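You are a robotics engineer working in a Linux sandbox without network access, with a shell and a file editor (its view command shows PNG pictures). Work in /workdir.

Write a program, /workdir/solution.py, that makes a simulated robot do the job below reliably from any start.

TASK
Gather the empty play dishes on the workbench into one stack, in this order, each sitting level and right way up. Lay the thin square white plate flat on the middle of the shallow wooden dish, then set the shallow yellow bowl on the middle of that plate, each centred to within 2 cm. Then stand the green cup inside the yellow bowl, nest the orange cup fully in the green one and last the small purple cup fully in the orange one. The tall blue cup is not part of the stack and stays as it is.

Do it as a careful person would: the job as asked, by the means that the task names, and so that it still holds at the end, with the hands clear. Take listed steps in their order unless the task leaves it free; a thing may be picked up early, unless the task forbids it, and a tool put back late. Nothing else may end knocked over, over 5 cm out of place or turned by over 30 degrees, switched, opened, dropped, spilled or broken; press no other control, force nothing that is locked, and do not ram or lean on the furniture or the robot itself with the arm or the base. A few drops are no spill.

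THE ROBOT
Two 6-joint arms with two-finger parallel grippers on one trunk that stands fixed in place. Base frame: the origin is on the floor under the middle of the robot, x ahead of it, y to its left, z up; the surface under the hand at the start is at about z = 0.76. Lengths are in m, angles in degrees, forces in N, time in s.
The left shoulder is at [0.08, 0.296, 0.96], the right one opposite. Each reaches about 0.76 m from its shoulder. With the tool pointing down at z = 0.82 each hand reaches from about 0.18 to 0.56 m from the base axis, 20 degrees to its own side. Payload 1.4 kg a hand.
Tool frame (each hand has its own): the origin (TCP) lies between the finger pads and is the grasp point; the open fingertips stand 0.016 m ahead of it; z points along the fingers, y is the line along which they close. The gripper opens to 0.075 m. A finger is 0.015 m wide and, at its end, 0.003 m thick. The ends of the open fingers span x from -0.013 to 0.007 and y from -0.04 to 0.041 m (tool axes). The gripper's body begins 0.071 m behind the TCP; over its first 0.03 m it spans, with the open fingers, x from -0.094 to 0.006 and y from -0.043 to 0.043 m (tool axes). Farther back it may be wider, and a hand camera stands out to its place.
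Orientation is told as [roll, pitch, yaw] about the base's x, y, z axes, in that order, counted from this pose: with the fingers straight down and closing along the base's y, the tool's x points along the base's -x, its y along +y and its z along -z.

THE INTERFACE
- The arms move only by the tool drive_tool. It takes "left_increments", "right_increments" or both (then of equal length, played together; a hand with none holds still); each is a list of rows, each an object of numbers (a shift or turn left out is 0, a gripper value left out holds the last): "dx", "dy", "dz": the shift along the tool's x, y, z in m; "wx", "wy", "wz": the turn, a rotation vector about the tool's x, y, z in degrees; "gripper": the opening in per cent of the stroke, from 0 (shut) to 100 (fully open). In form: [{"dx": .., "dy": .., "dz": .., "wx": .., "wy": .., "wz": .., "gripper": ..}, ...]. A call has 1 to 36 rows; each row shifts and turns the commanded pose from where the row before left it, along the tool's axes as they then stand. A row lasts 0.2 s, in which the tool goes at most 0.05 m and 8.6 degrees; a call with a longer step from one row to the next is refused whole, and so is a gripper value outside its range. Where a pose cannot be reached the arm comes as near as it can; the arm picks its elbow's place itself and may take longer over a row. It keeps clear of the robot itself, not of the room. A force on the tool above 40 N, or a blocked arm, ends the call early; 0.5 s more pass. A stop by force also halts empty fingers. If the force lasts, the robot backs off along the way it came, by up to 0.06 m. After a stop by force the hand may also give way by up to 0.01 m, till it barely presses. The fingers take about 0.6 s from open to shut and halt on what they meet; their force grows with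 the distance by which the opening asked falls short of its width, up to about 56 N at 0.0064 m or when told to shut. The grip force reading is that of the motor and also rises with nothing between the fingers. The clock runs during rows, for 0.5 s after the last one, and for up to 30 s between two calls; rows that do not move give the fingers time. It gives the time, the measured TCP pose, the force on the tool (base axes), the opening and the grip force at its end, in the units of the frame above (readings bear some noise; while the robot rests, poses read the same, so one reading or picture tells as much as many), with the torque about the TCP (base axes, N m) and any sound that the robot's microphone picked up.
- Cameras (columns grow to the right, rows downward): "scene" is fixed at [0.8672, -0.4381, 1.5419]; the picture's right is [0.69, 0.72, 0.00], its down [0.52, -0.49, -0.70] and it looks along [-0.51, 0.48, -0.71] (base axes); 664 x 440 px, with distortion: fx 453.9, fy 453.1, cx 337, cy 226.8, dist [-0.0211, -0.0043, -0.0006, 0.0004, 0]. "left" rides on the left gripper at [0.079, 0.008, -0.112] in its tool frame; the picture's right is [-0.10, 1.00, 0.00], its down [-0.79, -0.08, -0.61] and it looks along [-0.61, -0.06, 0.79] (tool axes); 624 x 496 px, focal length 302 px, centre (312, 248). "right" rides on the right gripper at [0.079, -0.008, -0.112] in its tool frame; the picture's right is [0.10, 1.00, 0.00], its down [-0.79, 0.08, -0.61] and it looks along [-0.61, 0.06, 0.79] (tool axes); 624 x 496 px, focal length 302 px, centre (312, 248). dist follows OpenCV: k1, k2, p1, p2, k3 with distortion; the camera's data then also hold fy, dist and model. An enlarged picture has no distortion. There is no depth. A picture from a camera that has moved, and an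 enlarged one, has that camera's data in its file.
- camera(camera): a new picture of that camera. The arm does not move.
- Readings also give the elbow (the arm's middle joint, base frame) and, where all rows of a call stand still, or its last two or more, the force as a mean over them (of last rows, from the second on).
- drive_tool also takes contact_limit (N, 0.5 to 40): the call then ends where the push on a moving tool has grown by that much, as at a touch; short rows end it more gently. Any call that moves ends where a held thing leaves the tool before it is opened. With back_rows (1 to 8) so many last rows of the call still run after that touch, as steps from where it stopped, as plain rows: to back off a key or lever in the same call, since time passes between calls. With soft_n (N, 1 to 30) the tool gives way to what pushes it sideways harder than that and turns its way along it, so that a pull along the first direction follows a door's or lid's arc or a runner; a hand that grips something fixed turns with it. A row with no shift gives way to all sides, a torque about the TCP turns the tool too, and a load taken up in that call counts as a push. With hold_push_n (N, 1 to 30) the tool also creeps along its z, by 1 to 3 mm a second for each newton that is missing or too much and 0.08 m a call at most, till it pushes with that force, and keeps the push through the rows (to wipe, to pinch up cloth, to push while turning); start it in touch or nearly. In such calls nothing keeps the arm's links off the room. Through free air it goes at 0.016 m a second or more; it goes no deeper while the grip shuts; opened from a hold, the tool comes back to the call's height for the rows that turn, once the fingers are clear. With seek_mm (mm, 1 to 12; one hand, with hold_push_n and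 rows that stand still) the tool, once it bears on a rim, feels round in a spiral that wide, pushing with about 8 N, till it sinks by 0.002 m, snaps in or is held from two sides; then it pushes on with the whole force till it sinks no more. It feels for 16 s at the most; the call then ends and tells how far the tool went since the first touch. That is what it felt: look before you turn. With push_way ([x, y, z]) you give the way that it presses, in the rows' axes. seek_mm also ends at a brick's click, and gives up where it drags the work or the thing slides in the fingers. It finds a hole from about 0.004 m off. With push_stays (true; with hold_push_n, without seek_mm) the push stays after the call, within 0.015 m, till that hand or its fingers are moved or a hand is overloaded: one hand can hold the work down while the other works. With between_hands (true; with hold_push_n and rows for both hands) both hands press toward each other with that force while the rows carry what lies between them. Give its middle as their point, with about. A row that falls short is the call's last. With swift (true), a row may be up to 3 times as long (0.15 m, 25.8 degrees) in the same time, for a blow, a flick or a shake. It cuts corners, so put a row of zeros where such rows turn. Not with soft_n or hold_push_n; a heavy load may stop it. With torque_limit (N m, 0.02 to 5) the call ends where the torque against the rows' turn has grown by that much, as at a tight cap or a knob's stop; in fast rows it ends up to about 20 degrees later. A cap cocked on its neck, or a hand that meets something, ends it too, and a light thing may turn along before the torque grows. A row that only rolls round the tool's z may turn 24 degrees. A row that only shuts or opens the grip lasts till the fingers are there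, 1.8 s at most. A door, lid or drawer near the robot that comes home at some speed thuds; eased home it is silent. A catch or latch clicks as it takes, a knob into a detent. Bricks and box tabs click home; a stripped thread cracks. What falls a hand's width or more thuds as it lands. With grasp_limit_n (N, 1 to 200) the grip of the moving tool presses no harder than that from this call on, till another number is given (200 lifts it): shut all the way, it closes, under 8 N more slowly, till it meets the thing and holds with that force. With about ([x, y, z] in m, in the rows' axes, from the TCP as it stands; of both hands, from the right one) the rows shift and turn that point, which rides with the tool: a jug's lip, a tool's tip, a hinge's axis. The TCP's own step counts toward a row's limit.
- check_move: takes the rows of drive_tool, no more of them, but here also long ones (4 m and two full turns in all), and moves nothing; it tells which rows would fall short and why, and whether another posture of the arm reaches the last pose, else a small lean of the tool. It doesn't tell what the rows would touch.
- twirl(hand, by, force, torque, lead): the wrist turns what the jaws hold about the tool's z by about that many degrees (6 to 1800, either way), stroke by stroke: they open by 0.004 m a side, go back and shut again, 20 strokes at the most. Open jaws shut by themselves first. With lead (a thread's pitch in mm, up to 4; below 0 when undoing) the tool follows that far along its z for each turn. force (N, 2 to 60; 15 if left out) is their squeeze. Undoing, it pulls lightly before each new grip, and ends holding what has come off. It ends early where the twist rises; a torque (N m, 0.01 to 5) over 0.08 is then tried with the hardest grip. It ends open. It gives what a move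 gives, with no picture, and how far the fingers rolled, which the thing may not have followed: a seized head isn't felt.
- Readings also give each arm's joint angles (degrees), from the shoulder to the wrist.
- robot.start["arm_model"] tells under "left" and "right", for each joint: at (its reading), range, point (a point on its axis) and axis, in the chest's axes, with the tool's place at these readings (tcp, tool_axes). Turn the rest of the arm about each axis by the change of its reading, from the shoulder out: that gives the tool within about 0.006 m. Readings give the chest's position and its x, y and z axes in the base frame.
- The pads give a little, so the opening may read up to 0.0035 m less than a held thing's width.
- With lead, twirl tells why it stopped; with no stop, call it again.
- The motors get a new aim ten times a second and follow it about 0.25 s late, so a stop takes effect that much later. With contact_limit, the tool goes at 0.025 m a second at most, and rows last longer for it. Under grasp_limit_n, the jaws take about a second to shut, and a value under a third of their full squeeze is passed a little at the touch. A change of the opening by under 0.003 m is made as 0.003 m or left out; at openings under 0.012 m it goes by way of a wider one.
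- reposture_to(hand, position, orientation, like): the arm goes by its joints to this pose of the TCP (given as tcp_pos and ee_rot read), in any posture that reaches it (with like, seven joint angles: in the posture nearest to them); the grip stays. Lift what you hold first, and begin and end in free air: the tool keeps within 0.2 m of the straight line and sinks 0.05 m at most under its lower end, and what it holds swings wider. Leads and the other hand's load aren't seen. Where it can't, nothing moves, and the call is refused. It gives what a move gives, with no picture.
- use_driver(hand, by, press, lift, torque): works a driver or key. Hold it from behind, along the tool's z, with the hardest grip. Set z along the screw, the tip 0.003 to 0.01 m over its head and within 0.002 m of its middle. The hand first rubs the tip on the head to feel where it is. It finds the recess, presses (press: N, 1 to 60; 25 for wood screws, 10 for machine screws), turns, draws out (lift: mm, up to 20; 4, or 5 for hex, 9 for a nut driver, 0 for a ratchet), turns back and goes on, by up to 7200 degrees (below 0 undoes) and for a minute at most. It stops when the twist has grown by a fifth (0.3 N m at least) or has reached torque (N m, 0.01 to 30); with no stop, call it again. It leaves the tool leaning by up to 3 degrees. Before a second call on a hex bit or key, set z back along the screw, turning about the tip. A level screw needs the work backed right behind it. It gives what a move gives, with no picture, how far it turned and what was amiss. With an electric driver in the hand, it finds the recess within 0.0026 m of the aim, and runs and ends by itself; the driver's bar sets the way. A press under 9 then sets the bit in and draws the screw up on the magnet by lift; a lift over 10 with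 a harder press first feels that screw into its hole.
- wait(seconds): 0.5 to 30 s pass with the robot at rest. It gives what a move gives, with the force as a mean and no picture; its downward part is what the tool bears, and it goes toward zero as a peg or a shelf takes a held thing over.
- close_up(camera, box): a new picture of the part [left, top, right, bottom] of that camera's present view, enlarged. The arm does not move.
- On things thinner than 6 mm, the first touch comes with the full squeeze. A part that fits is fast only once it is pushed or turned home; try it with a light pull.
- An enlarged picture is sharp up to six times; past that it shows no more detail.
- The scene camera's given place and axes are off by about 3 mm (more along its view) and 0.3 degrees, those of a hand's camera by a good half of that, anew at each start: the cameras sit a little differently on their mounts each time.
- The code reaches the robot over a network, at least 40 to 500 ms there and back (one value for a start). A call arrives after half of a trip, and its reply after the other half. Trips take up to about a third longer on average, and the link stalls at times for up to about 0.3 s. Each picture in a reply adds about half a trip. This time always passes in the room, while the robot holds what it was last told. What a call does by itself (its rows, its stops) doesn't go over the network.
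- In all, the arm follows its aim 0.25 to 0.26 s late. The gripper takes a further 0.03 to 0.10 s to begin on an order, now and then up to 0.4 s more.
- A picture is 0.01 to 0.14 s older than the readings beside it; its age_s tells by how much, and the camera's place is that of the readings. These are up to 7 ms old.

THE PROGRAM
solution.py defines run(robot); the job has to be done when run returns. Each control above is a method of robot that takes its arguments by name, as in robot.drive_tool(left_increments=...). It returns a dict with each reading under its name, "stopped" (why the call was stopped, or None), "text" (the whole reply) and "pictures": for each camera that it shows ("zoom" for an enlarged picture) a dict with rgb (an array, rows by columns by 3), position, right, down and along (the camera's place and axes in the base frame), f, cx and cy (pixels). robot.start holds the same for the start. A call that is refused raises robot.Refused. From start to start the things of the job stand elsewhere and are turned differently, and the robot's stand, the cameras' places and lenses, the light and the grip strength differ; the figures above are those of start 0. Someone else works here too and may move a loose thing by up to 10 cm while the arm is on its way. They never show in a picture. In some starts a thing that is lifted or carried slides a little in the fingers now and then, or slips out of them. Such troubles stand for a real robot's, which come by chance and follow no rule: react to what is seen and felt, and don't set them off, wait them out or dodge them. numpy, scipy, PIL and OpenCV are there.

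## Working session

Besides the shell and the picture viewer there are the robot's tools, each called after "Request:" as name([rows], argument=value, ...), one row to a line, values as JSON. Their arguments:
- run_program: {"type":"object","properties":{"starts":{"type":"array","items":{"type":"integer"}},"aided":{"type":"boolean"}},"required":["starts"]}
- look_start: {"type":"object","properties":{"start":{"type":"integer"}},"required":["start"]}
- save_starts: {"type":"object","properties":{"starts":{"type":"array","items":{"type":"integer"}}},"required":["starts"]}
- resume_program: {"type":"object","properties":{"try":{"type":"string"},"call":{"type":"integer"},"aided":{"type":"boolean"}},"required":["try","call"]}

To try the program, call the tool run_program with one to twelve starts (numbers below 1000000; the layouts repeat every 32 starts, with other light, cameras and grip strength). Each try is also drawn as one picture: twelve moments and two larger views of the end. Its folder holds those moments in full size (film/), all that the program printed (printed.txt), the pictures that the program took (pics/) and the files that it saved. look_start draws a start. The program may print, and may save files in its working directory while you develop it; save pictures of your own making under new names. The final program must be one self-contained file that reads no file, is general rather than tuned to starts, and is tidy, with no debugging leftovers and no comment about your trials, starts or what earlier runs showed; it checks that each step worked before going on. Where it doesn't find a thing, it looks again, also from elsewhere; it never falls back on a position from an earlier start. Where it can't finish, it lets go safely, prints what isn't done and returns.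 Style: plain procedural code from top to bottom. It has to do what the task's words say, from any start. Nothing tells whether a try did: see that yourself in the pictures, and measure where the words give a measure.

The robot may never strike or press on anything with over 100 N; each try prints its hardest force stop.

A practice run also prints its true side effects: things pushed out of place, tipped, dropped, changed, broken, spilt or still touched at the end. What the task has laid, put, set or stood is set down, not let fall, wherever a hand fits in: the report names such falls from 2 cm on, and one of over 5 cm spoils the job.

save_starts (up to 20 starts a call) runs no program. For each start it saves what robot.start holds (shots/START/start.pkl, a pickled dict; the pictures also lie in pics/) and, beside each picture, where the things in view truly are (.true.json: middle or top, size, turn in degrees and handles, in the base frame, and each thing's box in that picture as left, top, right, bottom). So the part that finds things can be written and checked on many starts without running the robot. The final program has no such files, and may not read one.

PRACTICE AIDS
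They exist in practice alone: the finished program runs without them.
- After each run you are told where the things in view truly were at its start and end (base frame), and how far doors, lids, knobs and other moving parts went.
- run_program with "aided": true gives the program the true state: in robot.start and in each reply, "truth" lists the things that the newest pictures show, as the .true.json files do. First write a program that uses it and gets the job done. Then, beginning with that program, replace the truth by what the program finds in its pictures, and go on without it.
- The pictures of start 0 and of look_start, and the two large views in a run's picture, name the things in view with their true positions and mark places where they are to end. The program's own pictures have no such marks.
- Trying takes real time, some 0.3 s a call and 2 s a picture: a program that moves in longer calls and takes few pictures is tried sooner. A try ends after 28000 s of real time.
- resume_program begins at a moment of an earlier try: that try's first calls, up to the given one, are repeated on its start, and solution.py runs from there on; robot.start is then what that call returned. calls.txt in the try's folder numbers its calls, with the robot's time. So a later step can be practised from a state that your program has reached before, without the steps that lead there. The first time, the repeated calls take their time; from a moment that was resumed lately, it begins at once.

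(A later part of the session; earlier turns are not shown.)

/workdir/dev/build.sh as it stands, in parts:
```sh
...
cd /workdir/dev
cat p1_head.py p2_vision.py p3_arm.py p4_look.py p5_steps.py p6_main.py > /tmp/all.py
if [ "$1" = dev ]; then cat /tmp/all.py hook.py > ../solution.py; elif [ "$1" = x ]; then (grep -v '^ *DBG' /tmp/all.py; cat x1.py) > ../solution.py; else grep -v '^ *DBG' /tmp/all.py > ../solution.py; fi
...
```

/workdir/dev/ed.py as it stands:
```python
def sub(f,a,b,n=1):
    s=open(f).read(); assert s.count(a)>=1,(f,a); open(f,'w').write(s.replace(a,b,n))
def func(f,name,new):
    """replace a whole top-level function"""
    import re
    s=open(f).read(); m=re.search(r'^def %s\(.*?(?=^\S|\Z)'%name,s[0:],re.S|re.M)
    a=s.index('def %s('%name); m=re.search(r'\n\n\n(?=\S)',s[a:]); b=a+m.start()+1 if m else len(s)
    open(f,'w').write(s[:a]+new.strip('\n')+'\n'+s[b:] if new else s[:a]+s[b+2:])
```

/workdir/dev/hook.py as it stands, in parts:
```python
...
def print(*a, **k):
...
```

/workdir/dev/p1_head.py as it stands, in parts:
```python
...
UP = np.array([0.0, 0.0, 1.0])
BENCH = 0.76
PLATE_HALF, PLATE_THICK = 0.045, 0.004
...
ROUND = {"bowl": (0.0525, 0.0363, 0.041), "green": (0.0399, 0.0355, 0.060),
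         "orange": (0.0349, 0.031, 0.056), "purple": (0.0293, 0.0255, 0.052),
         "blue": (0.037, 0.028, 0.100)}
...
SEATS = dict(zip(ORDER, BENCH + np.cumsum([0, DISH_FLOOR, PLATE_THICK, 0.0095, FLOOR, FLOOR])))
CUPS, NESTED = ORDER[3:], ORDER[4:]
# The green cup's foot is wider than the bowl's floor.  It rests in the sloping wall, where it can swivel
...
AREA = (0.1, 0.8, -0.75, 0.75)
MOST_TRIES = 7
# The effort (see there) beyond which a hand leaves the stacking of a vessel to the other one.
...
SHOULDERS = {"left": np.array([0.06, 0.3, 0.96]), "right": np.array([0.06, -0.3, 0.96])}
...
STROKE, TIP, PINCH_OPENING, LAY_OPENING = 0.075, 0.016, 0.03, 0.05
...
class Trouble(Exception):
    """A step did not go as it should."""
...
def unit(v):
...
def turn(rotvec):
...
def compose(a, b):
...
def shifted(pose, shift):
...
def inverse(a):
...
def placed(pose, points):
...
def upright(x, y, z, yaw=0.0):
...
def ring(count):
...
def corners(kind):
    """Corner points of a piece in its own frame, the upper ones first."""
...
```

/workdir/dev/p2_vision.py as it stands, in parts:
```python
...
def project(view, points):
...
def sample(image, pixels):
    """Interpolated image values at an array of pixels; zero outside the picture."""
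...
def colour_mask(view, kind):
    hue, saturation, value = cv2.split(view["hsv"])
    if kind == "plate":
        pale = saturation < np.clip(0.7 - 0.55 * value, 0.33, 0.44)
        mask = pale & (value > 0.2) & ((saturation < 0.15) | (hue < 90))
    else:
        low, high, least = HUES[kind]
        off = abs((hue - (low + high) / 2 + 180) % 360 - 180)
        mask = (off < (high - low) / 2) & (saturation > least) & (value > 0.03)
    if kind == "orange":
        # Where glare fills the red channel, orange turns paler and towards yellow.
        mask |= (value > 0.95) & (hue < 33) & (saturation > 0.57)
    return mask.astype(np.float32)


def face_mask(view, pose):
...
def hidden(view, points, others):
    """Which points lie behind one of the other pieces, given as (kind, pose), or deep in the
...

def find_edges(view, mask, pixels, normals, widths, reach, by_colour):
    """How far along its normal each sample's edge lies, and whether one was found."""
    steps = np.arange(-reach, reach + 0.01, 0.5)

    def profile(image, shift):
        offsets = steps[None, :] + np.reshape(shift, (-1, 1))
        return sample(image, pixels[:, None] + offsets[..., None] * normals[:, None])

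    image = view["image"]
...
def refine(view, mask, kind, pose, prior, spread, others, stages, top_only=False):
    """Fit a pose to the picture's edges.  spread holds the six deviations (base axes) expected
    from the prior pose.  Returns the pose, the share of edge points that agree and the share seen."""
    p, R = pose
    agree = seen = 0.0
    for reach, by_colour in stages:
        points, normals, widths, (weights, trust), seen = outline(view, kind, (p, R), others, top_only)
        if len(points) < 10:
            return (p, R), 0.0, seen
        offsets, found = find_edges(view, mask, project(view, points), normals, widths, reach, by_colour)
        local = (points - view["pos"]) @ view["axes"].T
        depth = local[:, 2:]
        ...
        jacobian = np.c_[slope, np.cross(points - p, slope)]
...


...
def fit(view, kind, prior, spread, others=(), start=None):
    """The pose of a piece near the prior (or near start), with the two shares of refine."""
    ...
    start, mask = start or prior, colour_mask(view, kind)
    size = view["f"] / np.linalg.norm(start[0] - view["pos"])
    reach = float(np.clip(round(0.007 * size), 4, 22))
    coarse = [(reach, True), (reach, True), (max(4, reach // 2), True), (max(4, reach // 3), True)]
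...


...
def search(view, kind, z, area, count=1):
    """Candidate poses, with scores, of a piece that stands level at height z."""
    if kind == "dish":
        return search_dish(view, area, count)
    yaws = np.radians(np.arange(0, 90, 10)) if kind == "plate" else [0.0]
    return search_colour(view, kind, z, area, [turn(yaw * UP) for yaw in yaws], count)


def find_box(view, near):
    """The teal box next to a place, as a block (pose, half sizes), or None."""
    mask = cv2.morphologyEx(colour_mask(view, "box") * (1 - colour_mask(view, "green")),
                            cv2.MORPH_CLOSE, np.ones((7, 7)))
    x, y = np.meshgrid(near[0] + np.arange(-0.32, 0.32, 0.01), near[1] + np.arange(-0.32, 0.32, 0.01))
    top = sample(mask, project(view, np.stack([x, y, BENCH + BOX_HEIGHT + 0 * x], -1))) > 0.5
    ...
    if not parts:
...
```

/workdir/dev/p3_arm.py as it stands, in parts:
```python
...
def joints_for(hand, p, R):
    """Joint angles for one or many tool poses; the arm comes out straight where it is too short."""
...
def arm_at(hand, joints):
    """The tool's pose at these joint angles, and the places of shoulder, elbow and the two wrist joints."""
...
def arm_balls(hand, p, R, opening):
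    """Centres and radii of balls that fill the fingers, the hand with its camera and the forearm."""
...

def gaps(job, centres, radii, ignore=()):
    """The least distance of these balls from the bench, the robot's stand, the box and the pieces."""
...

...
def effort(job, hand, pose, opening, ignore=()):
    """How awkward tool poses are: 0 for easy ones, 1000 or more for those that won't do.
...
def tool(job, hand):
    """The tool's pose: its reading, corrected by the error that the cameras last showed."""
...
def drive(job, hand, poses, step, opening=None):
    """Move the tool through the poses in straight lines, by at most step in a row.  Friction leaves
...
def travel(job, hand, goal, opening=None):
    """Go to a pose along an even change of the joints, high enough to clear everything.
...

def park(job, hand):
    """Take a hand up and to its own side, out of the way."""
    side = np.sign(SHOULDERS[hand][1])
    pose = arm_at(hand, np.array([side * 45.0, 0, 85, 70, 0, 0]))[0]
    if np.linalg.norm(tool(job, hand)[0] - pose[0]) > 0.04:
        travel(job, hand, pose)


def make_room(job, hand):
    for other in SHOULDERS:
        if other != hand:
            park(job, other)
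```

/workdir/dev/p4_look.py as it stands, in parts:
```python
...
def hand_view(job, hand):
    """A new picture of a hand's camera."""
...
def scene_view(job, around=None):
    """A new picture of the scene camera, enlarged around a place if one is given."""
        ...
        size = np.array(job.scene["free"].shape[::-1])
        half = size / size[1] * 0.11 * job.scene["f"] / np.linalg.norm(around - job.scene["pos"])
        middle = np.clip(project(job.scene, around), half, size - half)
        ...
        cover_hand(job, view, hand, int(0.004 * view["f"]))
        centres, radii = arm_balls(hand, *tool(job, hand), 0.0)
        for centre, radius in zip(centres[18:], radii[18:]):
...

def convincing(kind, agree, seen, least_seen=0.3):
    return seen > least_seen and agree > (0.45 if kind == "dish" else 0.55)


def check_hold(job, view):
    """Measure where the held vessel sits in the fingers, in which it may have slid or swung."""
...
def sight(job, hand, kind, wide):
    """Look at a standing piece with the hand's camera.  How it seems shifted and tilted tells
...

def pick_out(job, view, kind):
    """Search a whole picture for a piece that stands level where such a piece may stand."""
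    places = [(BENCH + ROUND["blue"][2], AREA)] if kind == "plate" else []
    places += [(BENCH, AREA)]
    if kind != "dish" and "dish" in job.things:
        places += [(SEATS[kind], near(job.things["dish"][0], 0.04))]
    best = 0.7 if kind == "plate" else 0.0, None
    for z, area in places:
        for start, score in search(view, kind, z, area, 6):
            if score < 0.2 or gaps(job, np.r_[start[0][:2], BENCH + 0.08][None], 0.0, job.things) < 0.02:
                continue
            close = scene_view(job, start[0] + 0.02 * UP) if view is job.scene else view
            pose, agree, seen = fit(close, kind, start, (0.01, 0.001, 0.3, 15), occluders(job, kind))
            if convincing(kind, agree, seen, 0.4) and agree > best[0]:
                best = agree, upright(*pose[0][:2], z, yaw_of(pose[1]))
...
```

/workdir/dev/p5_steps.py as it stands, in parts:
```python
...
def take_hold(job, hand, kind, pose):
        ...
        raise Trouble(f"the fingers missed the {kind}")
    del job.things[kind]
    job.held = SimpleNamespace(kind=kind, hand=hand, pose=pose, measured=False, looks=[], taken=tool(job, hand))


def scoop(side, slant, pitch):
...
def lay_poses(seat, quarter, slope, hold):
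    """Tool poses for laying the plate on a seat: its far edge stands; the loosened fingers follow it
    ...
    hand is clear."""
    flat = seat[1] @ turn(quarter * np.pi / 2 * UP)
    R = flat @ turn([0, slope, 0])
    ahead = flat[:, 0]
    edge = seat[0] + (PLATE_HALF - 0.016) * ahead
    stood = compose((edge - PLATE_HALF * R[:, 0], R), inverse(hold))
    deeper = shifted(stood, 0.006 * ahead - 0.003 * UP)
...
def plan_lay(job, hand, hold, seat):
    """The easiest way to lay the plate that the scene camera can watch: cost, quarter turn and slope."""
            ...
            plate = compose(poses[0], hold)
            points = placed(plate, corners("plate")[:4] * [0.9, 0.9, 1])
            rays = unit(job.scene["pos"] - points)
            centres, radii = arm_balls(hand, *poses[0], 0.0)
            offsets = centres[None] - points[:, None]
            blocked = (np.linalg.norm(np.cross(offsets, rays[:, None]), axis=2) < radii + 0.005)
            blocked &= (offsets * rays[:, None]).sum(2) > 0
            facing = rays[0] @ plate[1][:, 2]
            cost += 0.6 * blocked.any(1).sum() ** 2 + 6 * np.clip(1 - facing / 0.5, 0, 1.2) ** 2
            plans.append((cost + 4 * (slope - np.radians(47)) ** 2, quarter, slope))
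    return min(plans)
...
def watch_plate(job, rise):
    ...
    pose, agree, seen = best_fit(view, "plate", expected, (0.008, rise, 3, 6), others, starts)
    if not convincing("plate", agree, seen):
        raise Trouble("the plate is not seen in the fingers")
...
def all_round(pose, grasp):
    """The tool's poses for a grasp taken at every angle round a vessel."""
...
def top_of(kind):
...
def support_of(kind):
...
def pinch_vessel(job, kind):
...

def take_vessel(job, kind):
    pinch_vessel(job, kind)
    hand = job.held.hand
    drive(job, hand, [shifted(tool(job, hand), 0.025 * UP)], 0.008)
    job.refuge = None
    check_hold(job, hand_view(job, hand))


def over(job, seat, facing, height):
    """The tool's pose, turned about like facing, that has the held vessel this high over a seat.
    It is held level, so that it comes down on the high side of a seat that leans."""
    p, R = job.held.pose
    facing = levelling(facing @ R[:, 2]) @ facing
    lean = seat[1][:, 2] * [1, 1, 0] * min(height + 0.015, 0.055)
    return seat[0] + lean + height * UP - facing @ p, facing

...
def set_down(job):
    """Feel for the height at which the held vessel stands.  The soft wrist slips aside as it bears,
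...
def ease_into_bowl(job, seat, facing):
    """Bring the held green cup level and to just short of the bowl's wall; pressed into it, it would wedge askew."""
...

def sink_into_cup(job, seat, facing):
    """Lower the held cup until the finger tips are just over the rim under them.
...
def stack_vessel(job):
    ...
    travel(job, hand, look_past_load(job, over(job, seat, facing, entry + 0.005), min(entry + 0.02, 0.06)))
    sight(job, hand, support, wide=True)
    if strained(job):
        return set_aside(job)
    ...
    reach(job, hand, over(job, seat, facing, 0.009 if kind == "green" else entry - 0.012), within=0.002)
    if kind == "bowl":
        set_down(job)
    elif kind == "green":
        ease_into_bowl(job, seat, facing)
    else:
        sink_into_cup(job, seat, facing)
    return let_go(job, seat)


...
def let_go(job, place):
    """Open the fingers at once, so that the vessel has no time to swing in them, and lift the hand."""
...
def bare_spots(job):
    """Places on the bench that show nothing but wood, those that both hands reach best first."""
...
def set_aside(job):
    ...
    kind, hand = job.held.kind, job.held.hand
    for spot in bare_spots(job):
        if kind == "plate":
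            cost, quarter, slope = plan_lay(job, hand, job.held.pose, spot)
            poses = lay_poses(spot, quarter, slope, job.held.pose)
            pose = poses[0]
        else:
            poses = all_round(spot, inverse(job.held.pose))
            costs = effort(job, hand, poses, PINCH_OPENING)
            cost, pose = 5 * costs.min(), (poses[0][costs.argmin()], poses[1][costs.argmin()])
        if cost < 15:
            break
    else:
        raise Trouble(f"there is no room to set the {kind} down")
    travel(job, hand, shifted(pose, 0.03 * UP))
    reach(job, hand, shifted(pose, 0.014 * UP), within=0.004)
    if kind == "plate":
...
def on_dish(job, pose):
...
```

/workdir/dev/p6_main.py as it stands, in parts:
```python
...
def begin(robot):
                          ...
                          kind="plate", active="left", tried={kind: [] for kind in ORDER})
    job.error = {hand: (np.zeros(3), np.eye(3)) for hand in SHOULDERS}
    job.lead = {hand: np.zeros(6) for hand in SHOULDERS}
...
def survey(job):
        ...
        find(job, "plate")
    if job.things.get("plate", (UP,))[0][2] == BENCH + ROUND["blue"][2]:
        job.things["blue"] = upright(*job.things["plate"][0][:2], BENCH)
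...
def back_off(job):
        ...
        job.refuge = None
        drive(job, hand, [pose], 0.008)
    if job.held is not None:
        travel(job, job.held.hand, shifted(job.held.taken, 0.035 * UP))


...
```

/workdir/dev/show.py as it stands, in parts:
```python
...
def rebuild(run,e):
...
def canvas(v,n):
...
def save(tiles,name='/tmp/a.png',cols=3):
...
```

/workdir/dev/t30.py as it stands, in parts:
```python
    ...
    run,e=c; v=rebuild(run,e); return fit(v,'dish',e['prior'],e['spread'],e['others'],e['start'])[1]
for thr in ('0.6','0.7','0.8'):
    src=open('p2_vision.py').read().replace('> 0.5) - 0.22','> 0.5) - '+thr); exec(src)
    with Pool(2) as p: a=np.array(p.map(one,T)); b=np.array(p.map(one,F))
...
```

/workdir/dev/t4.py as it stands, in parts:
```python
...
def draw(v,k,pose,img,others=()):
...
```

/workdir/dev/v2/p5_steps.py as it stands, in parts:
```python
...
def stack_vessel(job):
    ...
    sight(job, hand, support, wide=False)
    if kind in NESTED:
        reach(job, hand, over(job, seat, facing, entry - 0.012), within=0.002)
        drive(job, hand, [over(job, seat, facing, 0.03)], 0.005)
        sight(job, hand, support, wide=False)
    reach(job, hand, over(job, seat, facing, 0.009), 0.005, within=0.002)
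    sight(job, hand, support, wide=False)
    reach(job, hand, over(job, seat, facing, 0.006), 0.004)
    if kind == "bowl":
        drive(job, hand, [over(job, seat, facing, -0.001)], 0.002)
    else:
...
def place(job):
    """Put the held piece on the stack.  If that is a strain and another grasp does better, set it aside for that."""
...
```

View /tmp/a.png

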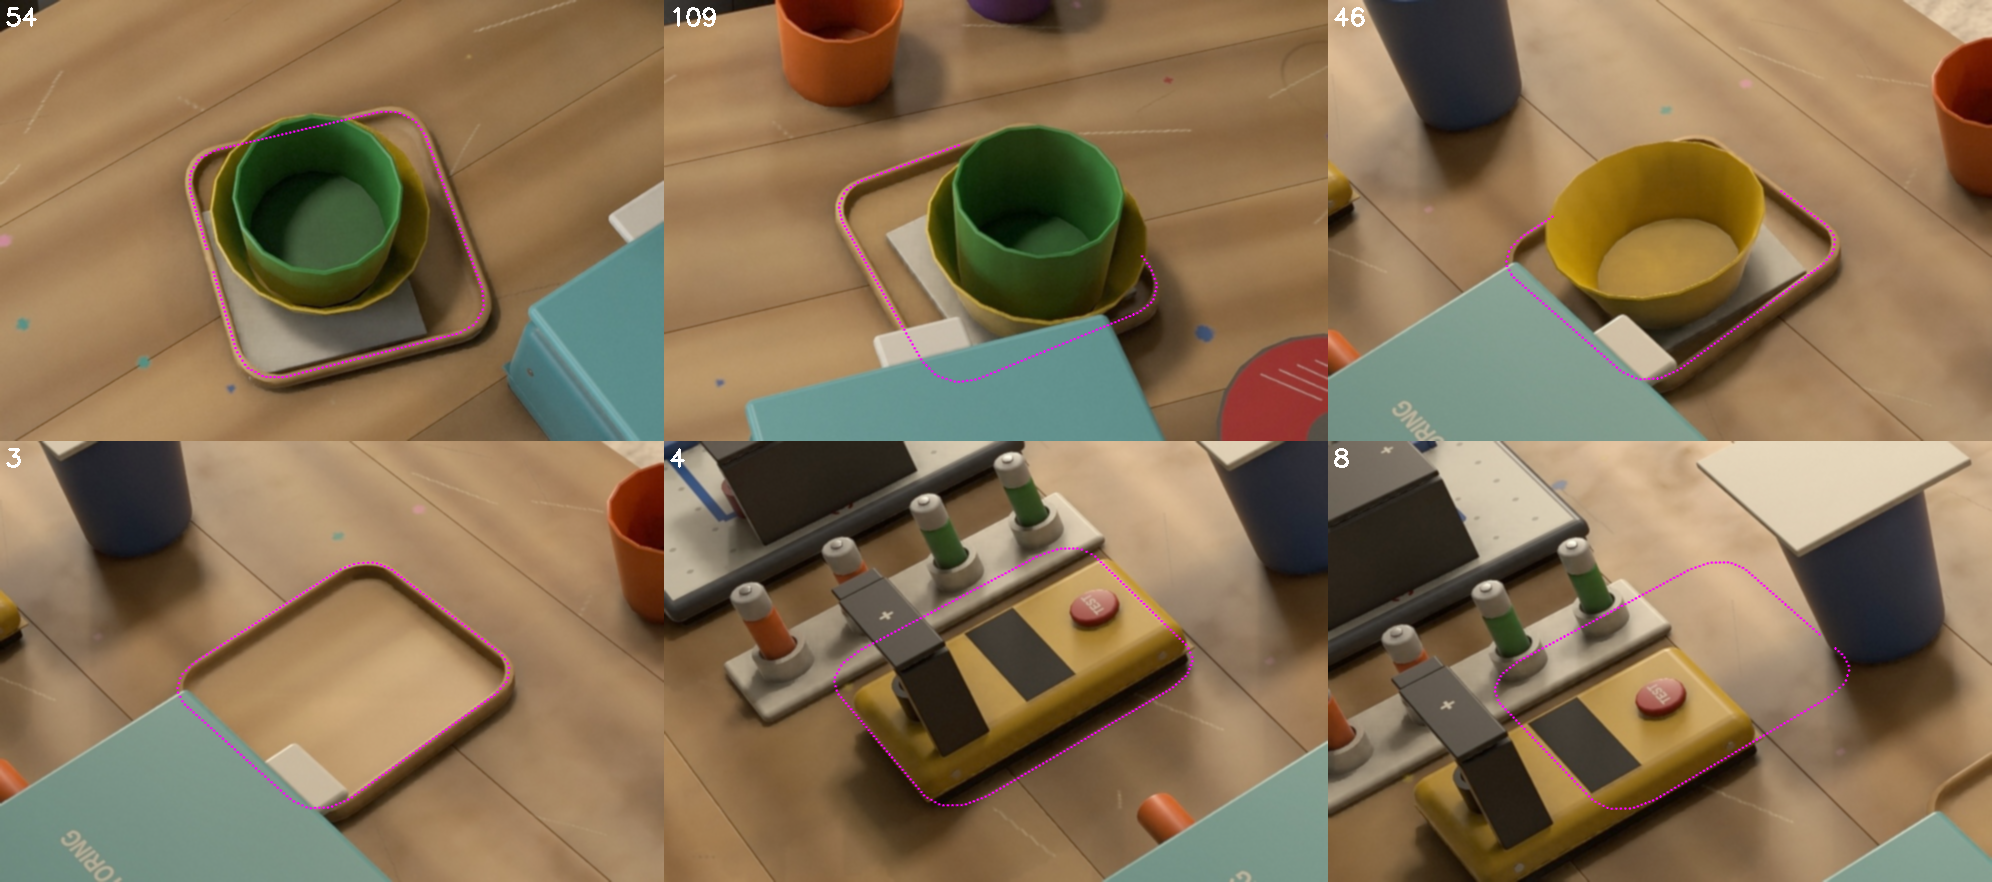

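```bash
cd /workdir/dev; python3 - <<'E'
exec(open('ed.py').read())
f='p2_vision.py'
sub(f,"def find_edges(view, mask, pixels, normals, widths, reach, by_colour):","def find_edges(view, mask, pixels, normals, widths, reach, by_colour, faintest):")
sub(f,"> 0.5) - 0.22","> 0.5) - faintest")
sub(f,"""        offsets, found = find_edges(view, mask, project(view, points), normals, widths, reach, by_colour)
""","""        offsets, found = find_edges(view, mask, project(view, points), normals, widths, reach, by_colour, faintest)
""")
sub(f,"""    agree = seen = 0.0
""","""    agree = seen = 0.0
    # The dish's rim has to stand out from the grain of the bench.
    faintest = 0.65 if kind == "dish" else 0.22
""")
sub(f,"""    size = view["f"] / np.linalg.norm(start[0] - view["pos"])
""","""    if kind == "dish":
        view = dict(view, free=view["free"] * (1 - colour_mask(view, "box")))
    size = view["f"] / np.linalg.norm(start[0] - view["pos"])
""")
E
sed -i "s/('0.6','0.7','0.8')/('0.65',)/" t30.py; python3 t30.py
```

```text
106 40
0.65 true [61.1 71.2 71.7 72.  74.3 74.7 75.3 75.5 76.5 76.9] 87.7688204934144 false [74.8 44.5 41.4 41.4 41.3 36.8 27.3 27.2 27.  25.8]
[('40_start105', 54), ('039_start35', 26), ('038_start24', 27), ('028_start24', 30), ('038_start22', 48), ('028_start20', 30)]
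```

```bash
cd /workdir/dev; cat >> t30.py <<'E'
run,e=F[np.argmax(b)]; v=rebuild(run,e); r=fit(v,'dish',e['prior'],e['spread'],e['others'],e['start']); print(run,e['n'],r[0][0]*1000,r[1:],e['result'][1:],e['T'].get('dish',{}).get('centre'))
E
python3 t30.py | tail -1
python3 - <<'E'
exec(open('ed.py').read())
sub('p4_look.py','''def convincing(kind, agree, seen, least_seen=0.3):
    return seen > least_seen and agree > (0.45 if kind == "dish" else 0.55)
''','''def convincing(agree, seen, least_seen=0.3):
    return seen > least_seen and agree > 0.55
''')
import re
for f in ('p4_look.py','p5_steps.py','p6_main.py'):
    s=open(f).read(); s=re.sub(r'convincing\((kind|held\.kind|"\w+"), ','convincing(',s); open(f,'w').write(s)

# arm outline and parking
sub('p3_arm.py','''def gaps(job,''','''def arm_shape(hand, pose, opening):
    """Centres and radii of balls that cover a whole arm, the fingers' first."""
    centres, radii = arm_balls(hand, *pose, opening)
    shoulder, elbow, wrist, _ = arm_at(hand, joints_for(hand, *pose))[1]
    return np.vstack([centres, np.linspace(shoulder, elbow, 6), wrist]), np.r_[radii, [0.045] * 6, 0.065]


def screened(job, hand, pose, points):
    """How many of these points an arm at this pose would hide from the scene camera."""
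    centres, radii = arm_shape(hand, pose, 0.0)
    rays, offsets = unit(job.eye - points)[:, None], centres[None] - points[:, None]
    close = np.linalg.norm(np.cross(offsets, rays), axis=2) < radii + 0.005
    return (close & ((offsets * rays).sum(2) > 0)).any(1).sum()


def gaps(job,''')
func('p3_arm.py','park','''def park(job, hand):
    """Take an empty hand up and round to its own side, until the scene camera sees the bench past it."""
    side = np.sign(SHOULDERS[hand][1])
    poses = [arm_at(hand, np.array([side * swing, 0, 85, 70, 0, 0]))[0] for swing in (45, 60, 75, 90, 105)]
    pose = min(poses, key=lambda pose: screened(job, hand, pose, WORKPLACE))
    if np.linalg.norm(tool(job, hand)[0] - pose[0]) > 0.04:
        travel(job, hand, pose)


def stand_by(job):
    """Swing the loaded hand to a place over the bench from which it does not hide the stack."""
    held, hand = job.held, job.held.hand
    joints = joints_for(hand, *shifted(held.taken, 0.06 * UP))
    stack = job.things["dish"][0] + np.vstack([radius * ring(12) for radius in (0.03, 0.07, 0.12)])
    places = []
    for swing in range(-70, 71, 10):
        pose = arm_at(hand, joints + [swing, 0, 0, 0, 0, 0])[0]
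        load = compose(pose, held.pose)
        cost = screened(job, hand, pose, stack) + effort(job, hand, pose, 0.0) + abs(swing) / 30
        cost += 100 * (gaps(job, placed(load, corners(held.kind)), 0.0) < 0.025)
        places.append((cost + 100 * (swing != 0) * (load[0][0] < 0.35 or abs(load[0][1]) > 0.45), pose))
    travel(job, hand, min(places, key=lambda place: place[0])[1])
''')
sub('p1_head.py','''MOST_TRIES = 7''','''WORKPLACE = np.mgrid[0.3:0.66:0.05, -0.4:0.56:0.05, BENCH:BENCH + 0.11:0.1].reshape(3, -1).T
MOST_TRIES = 7''')
sub('p4_look.py','centres, radii = arm_balls(hand, *tool(job, hand), 0.0)','centres, radii = arm_shape(hand, tool(job, hand), 0.0)')
sub('p5_steps.py','''            points = placed(plate, corners("plate")[:4] * [0.9, 0.9, 1])
            rays = unit(job.scene["pos"] - points)
            centres, radii = arm_balls(hand, *poses[0], 0.0)
            offsets = centres[None] - points[:, None]
            blocked = (np.linalg.norm(np.cross(offsets, rays[:, None]), axis=2) < radii + 0.005)
            blocked &= (offsets * rays[:, None]).sum(2) > 0
            facing = rays[0] @ plate[1][:, 2]
            cost += 0.6 * blocked.any(1).sum() ** 2 + 6 * np.clip(1 - facing / 0.5, 0, 1.2) ** 2
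''','''            blocked = screened(job, hand, poses[0], placed(plate, corners("plate")[:4] * [0.9, 0.9, 1]))
            facing = unit(job.eye - plate[0]) @ plate[1][:, 2]
            cost += 0.6 * blocked ** 2 + 6 * np.clip(1 - facing / 0.5, 0, 1.2) ** 2
''')
sub('p6_main.py','''    job.error = {hand''','''    job.eye = np.array(robot.start["pictures"]["scene"]["position"], float)
    job.error = {hand''')
sub('p4_look.py','np.linalg.norm(around - job.scene["pos"])','np.linalg.norm(around - job.eye)')
sub('p6_main.py','''        drive(job, hand, [pose], 0.008)
    if job.held is not None:
        travel(job, job.held.hand, shifted(job.held.taken, 0.035 * UP))
''','''        drive(job, hand, [pose], 0.008)
    if job.held is not None:
        stand_by(job)
''')

# plate search
sub('p4_look.py','''def pick_out(job, view, kind):
    """Search a whole picture for a piece that stands level where such a piece may stand."""
    places = [(BENCH + ROUND["blue"][2], AREA)] if kind == "plate" else []
    places += [(BENCH, AREA)]
''','''def on_blue_cup(view, plate):
    """Whether the picture is blue where the cup under a plate at this pose would show."""
    axis = plate[0] - np.linspace(0.01, 0.09, 17)[:, None] * UP
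    axis = axis[~hidden(view, axis, [("plate", plate)])]
    return len(axis) < 3 or sample(colour_mask(view, "blue"), project(view, axis[None])).mean() > 0.3


def pick_out(job, view, kind):
    """Search a whole picture for a piece that stands level where such a piece may stand."""
    places = [(PERCH if kind == "plate" else BENCH, AREA)]
''')
sub('p4_look.py','''    best = 0.7 if kind == "plate" else 0.0, None
''','''    best = 0.0, None
''')
sub('p4_look.py','''            close = scene_view(job, start[0]''','''            if z == PERCH and not on_blue_cup(view, start):
                continue
            close = scene_view(job, start[0]''')
sub('p6_main.py','''== BENCH + ROUND["blue"][2]:''','''== PERCH:''')
sub('p1_head.py','''CUPS, NESTED''','''# At first the plate lies on the blue cup.
PERCH = BENCH + ROUND["blue"][2]
CUPS, NESTED''')

# plate landing
sub('p5_steps.py','''    flat = seat[1] @ turn(quarter * np.pi / 2 * UP)
    R = flat @ turn([0, slope, 0])
    ahead = flat[:, 0]
    edge = seat[0] + (PLATE_HALF - 0.016) * ahead
''','''    # Resting on one finger, the plate slides ahead and slews as it sinks; it starts short and askew by that much.
    side = np.sign(inverse(hold)[0][1])
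    flat = seat[1] @ turn((quarter * np.pi / 2 + side * np.radians(5)) * UP)
    R = flat @ turn([0, slope, 0])
    ahead = flat[:, 0]
    edge = seat[0] + (PLATE_HALF - 0.022) * ahead + side * 0.002 * flat[:, 1]
''')

# nesting
func('p5_steps.py','sink_into_cup','''def enter_cup(job, seat, facing):
    """Take the held cup's foot past the rim under it in short steps, each aimed anew."""
    kind, hand = job.held.kind, job.held.hand
    for depth in (0.0, 0.004, 0.009):
        goal = over(job, seat, facing, top_of(support_of(kind)) - SEATS[kind] - depth)
        drive(job, hand, [goal], 0.003)
    if tool(job, hand)[0][2] - goal[0][2] > 0.006:
        raise Trouble(f"the {kind} is caught on the rim")
    sight(job, hand, support_of(kind), wide=False)


def sink_into_cup(job, seat, facing):
    """Lower the held cup until the finger tips are just over the rim under them, and let go.  The outer
    finger has no room between the two walls, and lifting again might pull the other cup along."""
    kind, hand = job.held.kind, job.held.hand
    tips = placed(over(job, seat, facing, 0), np.array([[0.007, 0, TIP], [-0.005, 0, TIP]]))
    lowest = top_of(support_of(kind)) - SEATS[kind] + 0.003 - ((tips - seat[0]) @ seat[1][:, 2]).min()
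    goal = over(job, seat, facing, lowest)
    try:
        for height in (0.015, 0.005):
            drive(job, hand, [over(job, seat, facing, lowest + height)], 0.004)
        for _ in range(4):
            if not -0.0015 < tool(job, hand)[0][2] - goal[0][2] < 0.0025:
                drive(job, hand, [goal], 0.003)
    finally:
        let_go(job, seat)
''')
sub('p5_steps.py','''    sight(job, hand, support, wide=True)
    if strained''','''    sight(job, hand, "green" if kind in NESTED else support, wide=True)
    if strained''')
sub('p5_steps.py','''    if kind == "bowl":
        set_down(job)
    elif kind == "green":
        ease_into_bowl(job, seat, facing)
    else:
        sink_into_cup(job, seat, facing)
    return let_go(job, seat)
''','''    if kind in NESTED:
        enter_cup(job, seat, facing)
        return sink_into_cup(job, seat, facing)
    if kind == "green":
        ease_into_bowl(job, seat, facing)
    else:
        set_down(job)
    return let_go(job, seat)
''')
func('p5_steps.py','take_vessel','''def take_vessel(job, kind):
    """Pinch a vessel and lift it.  A nested cup that pulls the one under it along is left where it is."""
    pinch_vessel(job, kind)
    held, hand = job.held, job.held.hand
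    drive(job, hand, [shifted(held.taken, 0.025 * UP)], 0.008)
    if kind in NESTED and on_dish(job, held.source):
        try:
            sight(job, hand, support_of(kind), wide=False)
        except Trouble:
            drive(job, hand, [held.taken], 0.005)
            let_go(job, held.source)
            raise
    job.refuge = None
    check_hold(job, hand_view(job, hand))
''')
sub('p5_steps.py','''    del job.things[kind]
    job.held = SimpleNamespace(kind=kind, hand=hand, pose=pose, measured=False, looks=[], taken=tool(job, hand))
''','''    job.held = SimpleNamespace(kind=kind, hand=hand, pose=pose, measured=False, looks=[],
                               taken=tool(job, hand), source=job.things.pop(kind))
''')
sub('p5_steps.py','''    for spot in bare_spots(job):
        if kind == "plate":
            cost, quarter, slope = plan_lay(job, hand, job.held.pose, spot)
            poses = lay_poses(spot, quarter, slope, job.held.pose)
            pose = poses[0]
        else:
            poses = all_round(spot, inverse(job.held.pose))
            costs = effort(job, hand, poses, PINCH_OPENING)
            cost, pose = 5 * costs.min(), (poses[0][costs.argmin()], poses[1][costs.argmin()])
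        if cost < 15:
            break
    else:
        raise Trouble(f"there is no room to set the {kind} down")
    travel(job, hand, shifted(pose, 0.03 * UP))
''','''    spots, plans = bare_spots(job), []
    if job.held.source[0][2] == BENCH:
        spots.append(upright(*job.held.source[0]))
    for spot in spots:
        if kind == "plate":
            cost, quarter, slope = plan_lay(job, hand, job.held.pose, spot)
            poses = lay_poses(spot, quarter, slope, job.held.pose)
        else:
            around = all_round(spot, inverse(job.held.pose))
            costs = effort(job, hand, around, PINCH_OPENING)
            cost, poses = 5 * costs.min(), [(around[0][costs.argmin()], around[1][costs.argmin()])]
        plans.append((cost, spot, poses))
        if cost < 15:
            break
    cost, spot, poses = min(plans, key=lambda plan: plan[0], default=(1000, None, None))
    if cost >= 300:
        raise Trouble(f"there is no room to set the {kind} down")
    pose = poses[0]
    travel(job, hand, shifted(pose, 0.03 * UP))
''')
E
grep -n convincing p?_*.py | cut -c1-140; ./build.sh dev; cat t6.py | head -40
```

```text
/workdir/runs/040_start104 17 [733.6 196.8 760.1] (np.float64(0.748135908598877), 0.5684210526315789) (np.float64(0.44841951374554756), 1.0) None
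p4_look.py:68:def convincing(agree, seen, least_seen=0.3):
p4_look.py:86:    if not convincing(agree, seen, 0.2):
p4_look.py:107:    sure = convincing(agree, seen) if wide else agree > 0.45 and seen > 0.15
p4_look.py:136:            if convincing(agree, seen, 0.4) and agree > best[0]:
p5_steps.py:123:    if not convincing(agree, seen):
p5_steps.py:127:    if seen > 0.3 and not convincing(agree, seen):
p6_main.py:21:    if convincing(agree, seen):
p6_main.py:23:    return convincing(agree, seen)
p6_main.py:50:    if convincing(agree, seen):
p6_main.py:53:    return convincing(agree, seen)
1589 ../solution.py
import time,sys
for f in ('p1_head','p2_vision','p3_arm','p4_look','p5_steps'): exec(open(f'/workdir/dev/{f}.py').read())
from common import load
np.set_printoptions(precision=0,suppress=True,linewidth=220)
def m(hand,pose):
    q=joints_for(hand,*pose); r=np.minimum(q-LOWEST,HIGHEST-q); return f"{q[2]:3.0f}/{np.delete(r,2).min():2.0f}"
for s in map(int,sys.argv[1:]):
    d,T,O=load(s); pic=d['pictures']['scene']; v=make_view(pic,colour_gain(pic,np.ones(3)))
    job=SimpleNamespace(scene=v,things={k:upright(*t['centre'][:2],t['foot_top_z'][0],np.radians(t['yaw'])) for k,t in T.items()},held=None,kind='plate',tried={'plate':[]})
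    job.error = {hand: (np.zeros(3), np.eye(3)) for hand in SHOULDERS}
    job.box=find_box(v,job.things['dish'][0]); t0=time.time()
    cost,hand,q,(under,cl)=plan_scoop(job)
    P=compose(compose(job.things['plate'],upright(0,0,0,q*np.pi/2)),under); z=P[1][:,2]
    c2,q2,sl=plan_lay(job,hand,inverse(cl),seat_of(job,'plate')); st=lay_poses(seat_of(job,'plate'),q2,sl,inverse(cl))[0]; pl=compose(st,inverse(cl))
    line=f"{s:2d} {hand[0]}{cost:3.0f} p{np.degrees(np.arcsin(-z[2])):2.0f} {m(hand,P)} s{np.degrees(sl):.0f} {m(hand,st)}"
    for k in ORDER[1:]:
        if k!='plate':
            t0=time.time(); cost,hand,pose=plan_pinch(job,k,job.things[k],seat_of(job,k))
            ps=all_round(seat_of(job,k),compose(inverse(job.things[k]),pose)); i=put_effort(job,hand,k,ps).argmin()
            line+=f" |{hand[0]}{cost:3.0f} t{np.degrees(np.arccos(-pose[1][2,2])):2.0f} {m(hand,pose)} {m(hand,(ps[0][i],ps[1][i]))}"
        job.things[k]=seat_of(job,k)
    print(line)
```

```bash
cd /workdir/dev; python3 - <<'E'
exec(open('/workdir/dev/bench.py').read().split("\nif __name__")[0])
run='/workdir/runs/040_start104'; log=pickle.load(open(run+'/fits.pkl','rb'))
e=[e for e in log if e['n']==17][0]; v=rebuild(run,e); r=fit(v,'dish',e['prior'],e['spread'],e['others'],e['start'])
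img=canvas(v,17); draw(v,'dish',r[0],img,e['others']); save([img[::2,::2].copy()])
E
```

```text
(no output)
```

View /tmp/a.png

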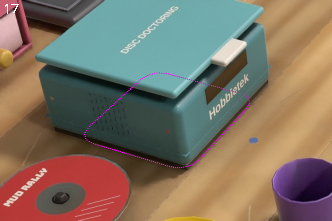

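```bash
cd /workdir/dev; python3 - <<'E'
exec(open('ed.py').read())
func('p4_look.py','on_blue_cup','''def plausible(view, kind, pose):
    """Whether a plate up in the air has the blue cup under it, and a dish is not just the edge of the box."""
    if pose[0][2] == PERCH:
        axis = pose[0] - np.linspace(0.01, 0.09, 17)[:, None] * UP
        axis = axis[~hidden(view, axis, [("plate", pose)])]
        return len(axis) < 3 or sample(colour_mask(view, "blue"), project(view, axis[None])).mean() > 0.3
    floor = project(view, placed(pose, 0.035 * ring(16))[None])
    return kind != "dish" or sample(colour_mask(view, "box"), floor).mean() < 0.5
''')
sub('p4_look.py','''            if score < 0.2 or gaps(job, np.r_[start[0][:2], BENCH + 0.08][None], 0.0, job.things) < 0.02:
                continue
            if z == PERCH and not on_blue_cup(view, start):
                continue
''','''            by_obstacle = gaps(job, np.r_[start[0][:2], BENCH + 0.08][None], 0.0, job.things) < 0.02
            if score < 0.2 or by_obstacle or not plausible(view, kind, start):
                continue
''')
sub('p2_vision.py','''        mask |= (value > 0.95) & (hue < 33) & (saturation > 0.57)
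''','''        mask |= (value > 0.95) & (hue < 33) & (saturation > 0.57)
    if kind == "box":
        mask &= colour_mask(view, "green") == 0
''')
sub('p2_vision.py','''    mask = cv2.morphologyEx(colour_mask(view, "box") * (1 - colour_mask(view, "green")),
                            cv2.MORPH_CLOSE, np.ones((7, 7)))
''','''    mask = cv2.morphologyEx(colour_mask(view, "box"), cv2.MORPH_CLOSE, np.ones((7, 7)))
''')
sub('p2_vision.py','''        view = dict(view, free=view["free"] * (1 - colour_mask(view, "box")))
''','''        view = dict(view, free=view["free"] * (colour_mask(view, "box") + colour_mask(view, "green") == 0))
''')
sub('t6.py',"kind='plate',","kind='plate',eye=v['pos'],")
E
./build.sh dev; python3 t6.py 102 104 222 238 13 221 200; python3 - <<'E'
for f in ('p1_head','p2_vision','p3_arm'): exec(open(f'/workdir/dev/{f}.py').read())
import pickle
for s in (0,102,104,222,238,13,221,200,2,246,3,101):
    job=SimpleNamespace(eye=np.array(pickle.load(open(f'/workdir/shots/{s}/start.pkl','rb'))['pictures']['scene']['position']))
    print(s,[[int(screened(job,h,arm_at(h,np.array([np.sign(SHOULDERS[h][1])*w,0,85,70,0,0]))[0],WORKPLACE)) for w in (45,60,75,90,105)] for h in SHOULDERS],len(WORKPLACE))
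E
```

```text
1592 ../solution.py
102 r  2 p 6 103/18 s47  90/52 |l  1 t22  88/61  87/27 |l  2 t36 108/59  81/67 |l  2 t44 108/53  91/76 |l  2 t44 107/44  90/75
104 r  1 p 6 113/26 s47 107/63 |l  0 t20  92/30  91/45 |l  2 t28  93/58  80/55 |l  2 t36 100/53  90/71 |l  2 t36  95/49  89/70
222 r  3 p 6 109/24 s61 117/69 |l  3 t47 101/42  76/62 |l  4 t52  98/38  76/64 |r  2 t36 110/63  87/69 |r  3 t44  75/64  95/78
238 r 11 p14 142/11 s54 124/42 |r  0 t20  97/25  93/33 |r  1 t13  82/20 100/26 |r  0 t 4 112/41 110/42 |r  0 t 4  98/41 103/38
13 r  5 p 6 103/18 s40 124/37 |l  7 t55 114/62  69/56 |l 10 t 4  97/35  28/11 |r  2 t44 100/50  89/75 |r  3 t44  86/69  88/74
221 l  2 p 6  83/26 s54  83/65 |l  4 t55  95/51  74/58 |l  8 t52 103/37  58/55 |r  4 t52 103/45  76/65 |r  4 t52  93/61  76/65
200 r  1 p 6 113/26 s47 107/63 |l  0 t20  92/30  91/45 |l  2 t28  93/58  80/55 |l  2 t36 100/53  90/71 |l  2 t36  95/49  89/70
0 [[0, 0, 0, 0, 0], [0, 0, 0, 0, 0]] 320
102 [[128, 4, 0, 0, 0], [0, 0, 0, 0, 0]] 320
104 [[170, 94, 0, 0, 0], [0, 0, 0, 0, 0]] 320
222 [[4, 0, 0, 0, 0], [0, 0, 0, 0, 0]] 320
238 [[0, 0, 0, 0, 0], [22, 0, 0, 0, 0]] 320
13 [[0, 0, 0, 0, 0], [0, 0, 0, 0, 0]] 320
221 [[0, 0, 0, 0, 0], [0, 0, 0, 0, 0]] 320
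200 [[0, 0, 0, 0, 0], [0, 0, 0, 0, 0]] 320
2 [[0, 0, 0, 0, 0], [0, 0, 0, 0, 0]] 320
246 [[0, 0, 0, 0, 0], [0, 0, 0, 0, 0]] 320
3 [[0, 0, 0, 0, 0], [0, 0, 0, 0, 0]] 320
101 [[0, 0, 0, 0, 0], [0, 0, 0, 0, 0]] 320
```

```bash
cd /workdir; ls; ls dev; wc -l solution.py dev/p*.py; cat dev/build.sh
```

```text
__pycache__
dev
pics
runs
shots
solution.py
start0
bench.py
bench2.py
build.sh
col.py
common.py
e1.py
e2.py
e3.py
ed.py
f.png
fails.py
fing.py
g.png
hook.py
hs.py
kin.py
l.png
lg.sh
lib0.py
lq.sh
p1_head.py
p2_vision.py
p3_arm.py
p4_look.py
p5_steps.py
p6_main.py
reach.py
reach2.py
scene0.png
scene1.png
scene2.png
scene3.png
show.py
st.sh
t1.py
t10.py
t11.py
t12.py
t13.py
t14.py
t15.py
t16.py
t17.py
t18.py
t19.py
t2.py
t20.py
t21.py
t22.py
t23.py
t24.py
t25.py
t26.py
t27.py
t28.py
t29.py
t3.py
t30.py
t4.py
t5.py
t6.py
t7.py
t8.py
t9.py
v.py
v1
v2
vis1.py
x1.py
z.png
zoom.py
zoomfit.py
  1592 solution.py
   134 dev/p1_head.py
   323 dev/p2_vision.py
   254 dev/p3_arm.py
   158 dev/p4_look.py
   469 dev/p5_steps.py
   189 dev/p6_main.py
  3119 total
#!/bin/bash
cd /workdir/dev
cat p1_head.py p2_vision.py p3_arm.py p4_look.py p5_steps.py p6_main.py > /tmp/all.py
if [ "$1" = dev ]; then cat /tmp/all.py hook.py > ../solution.py; elif [ "$1" = x ]; then (grep -v '^ *DBG' /tmp/all.py; cat x1.py) > ../solution.py; else grep -v '^ *DBG' /tmp/all.py > ../solution.py; fi
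python3 -m py_compile ../solution.py && wc -l ../solution.py
```

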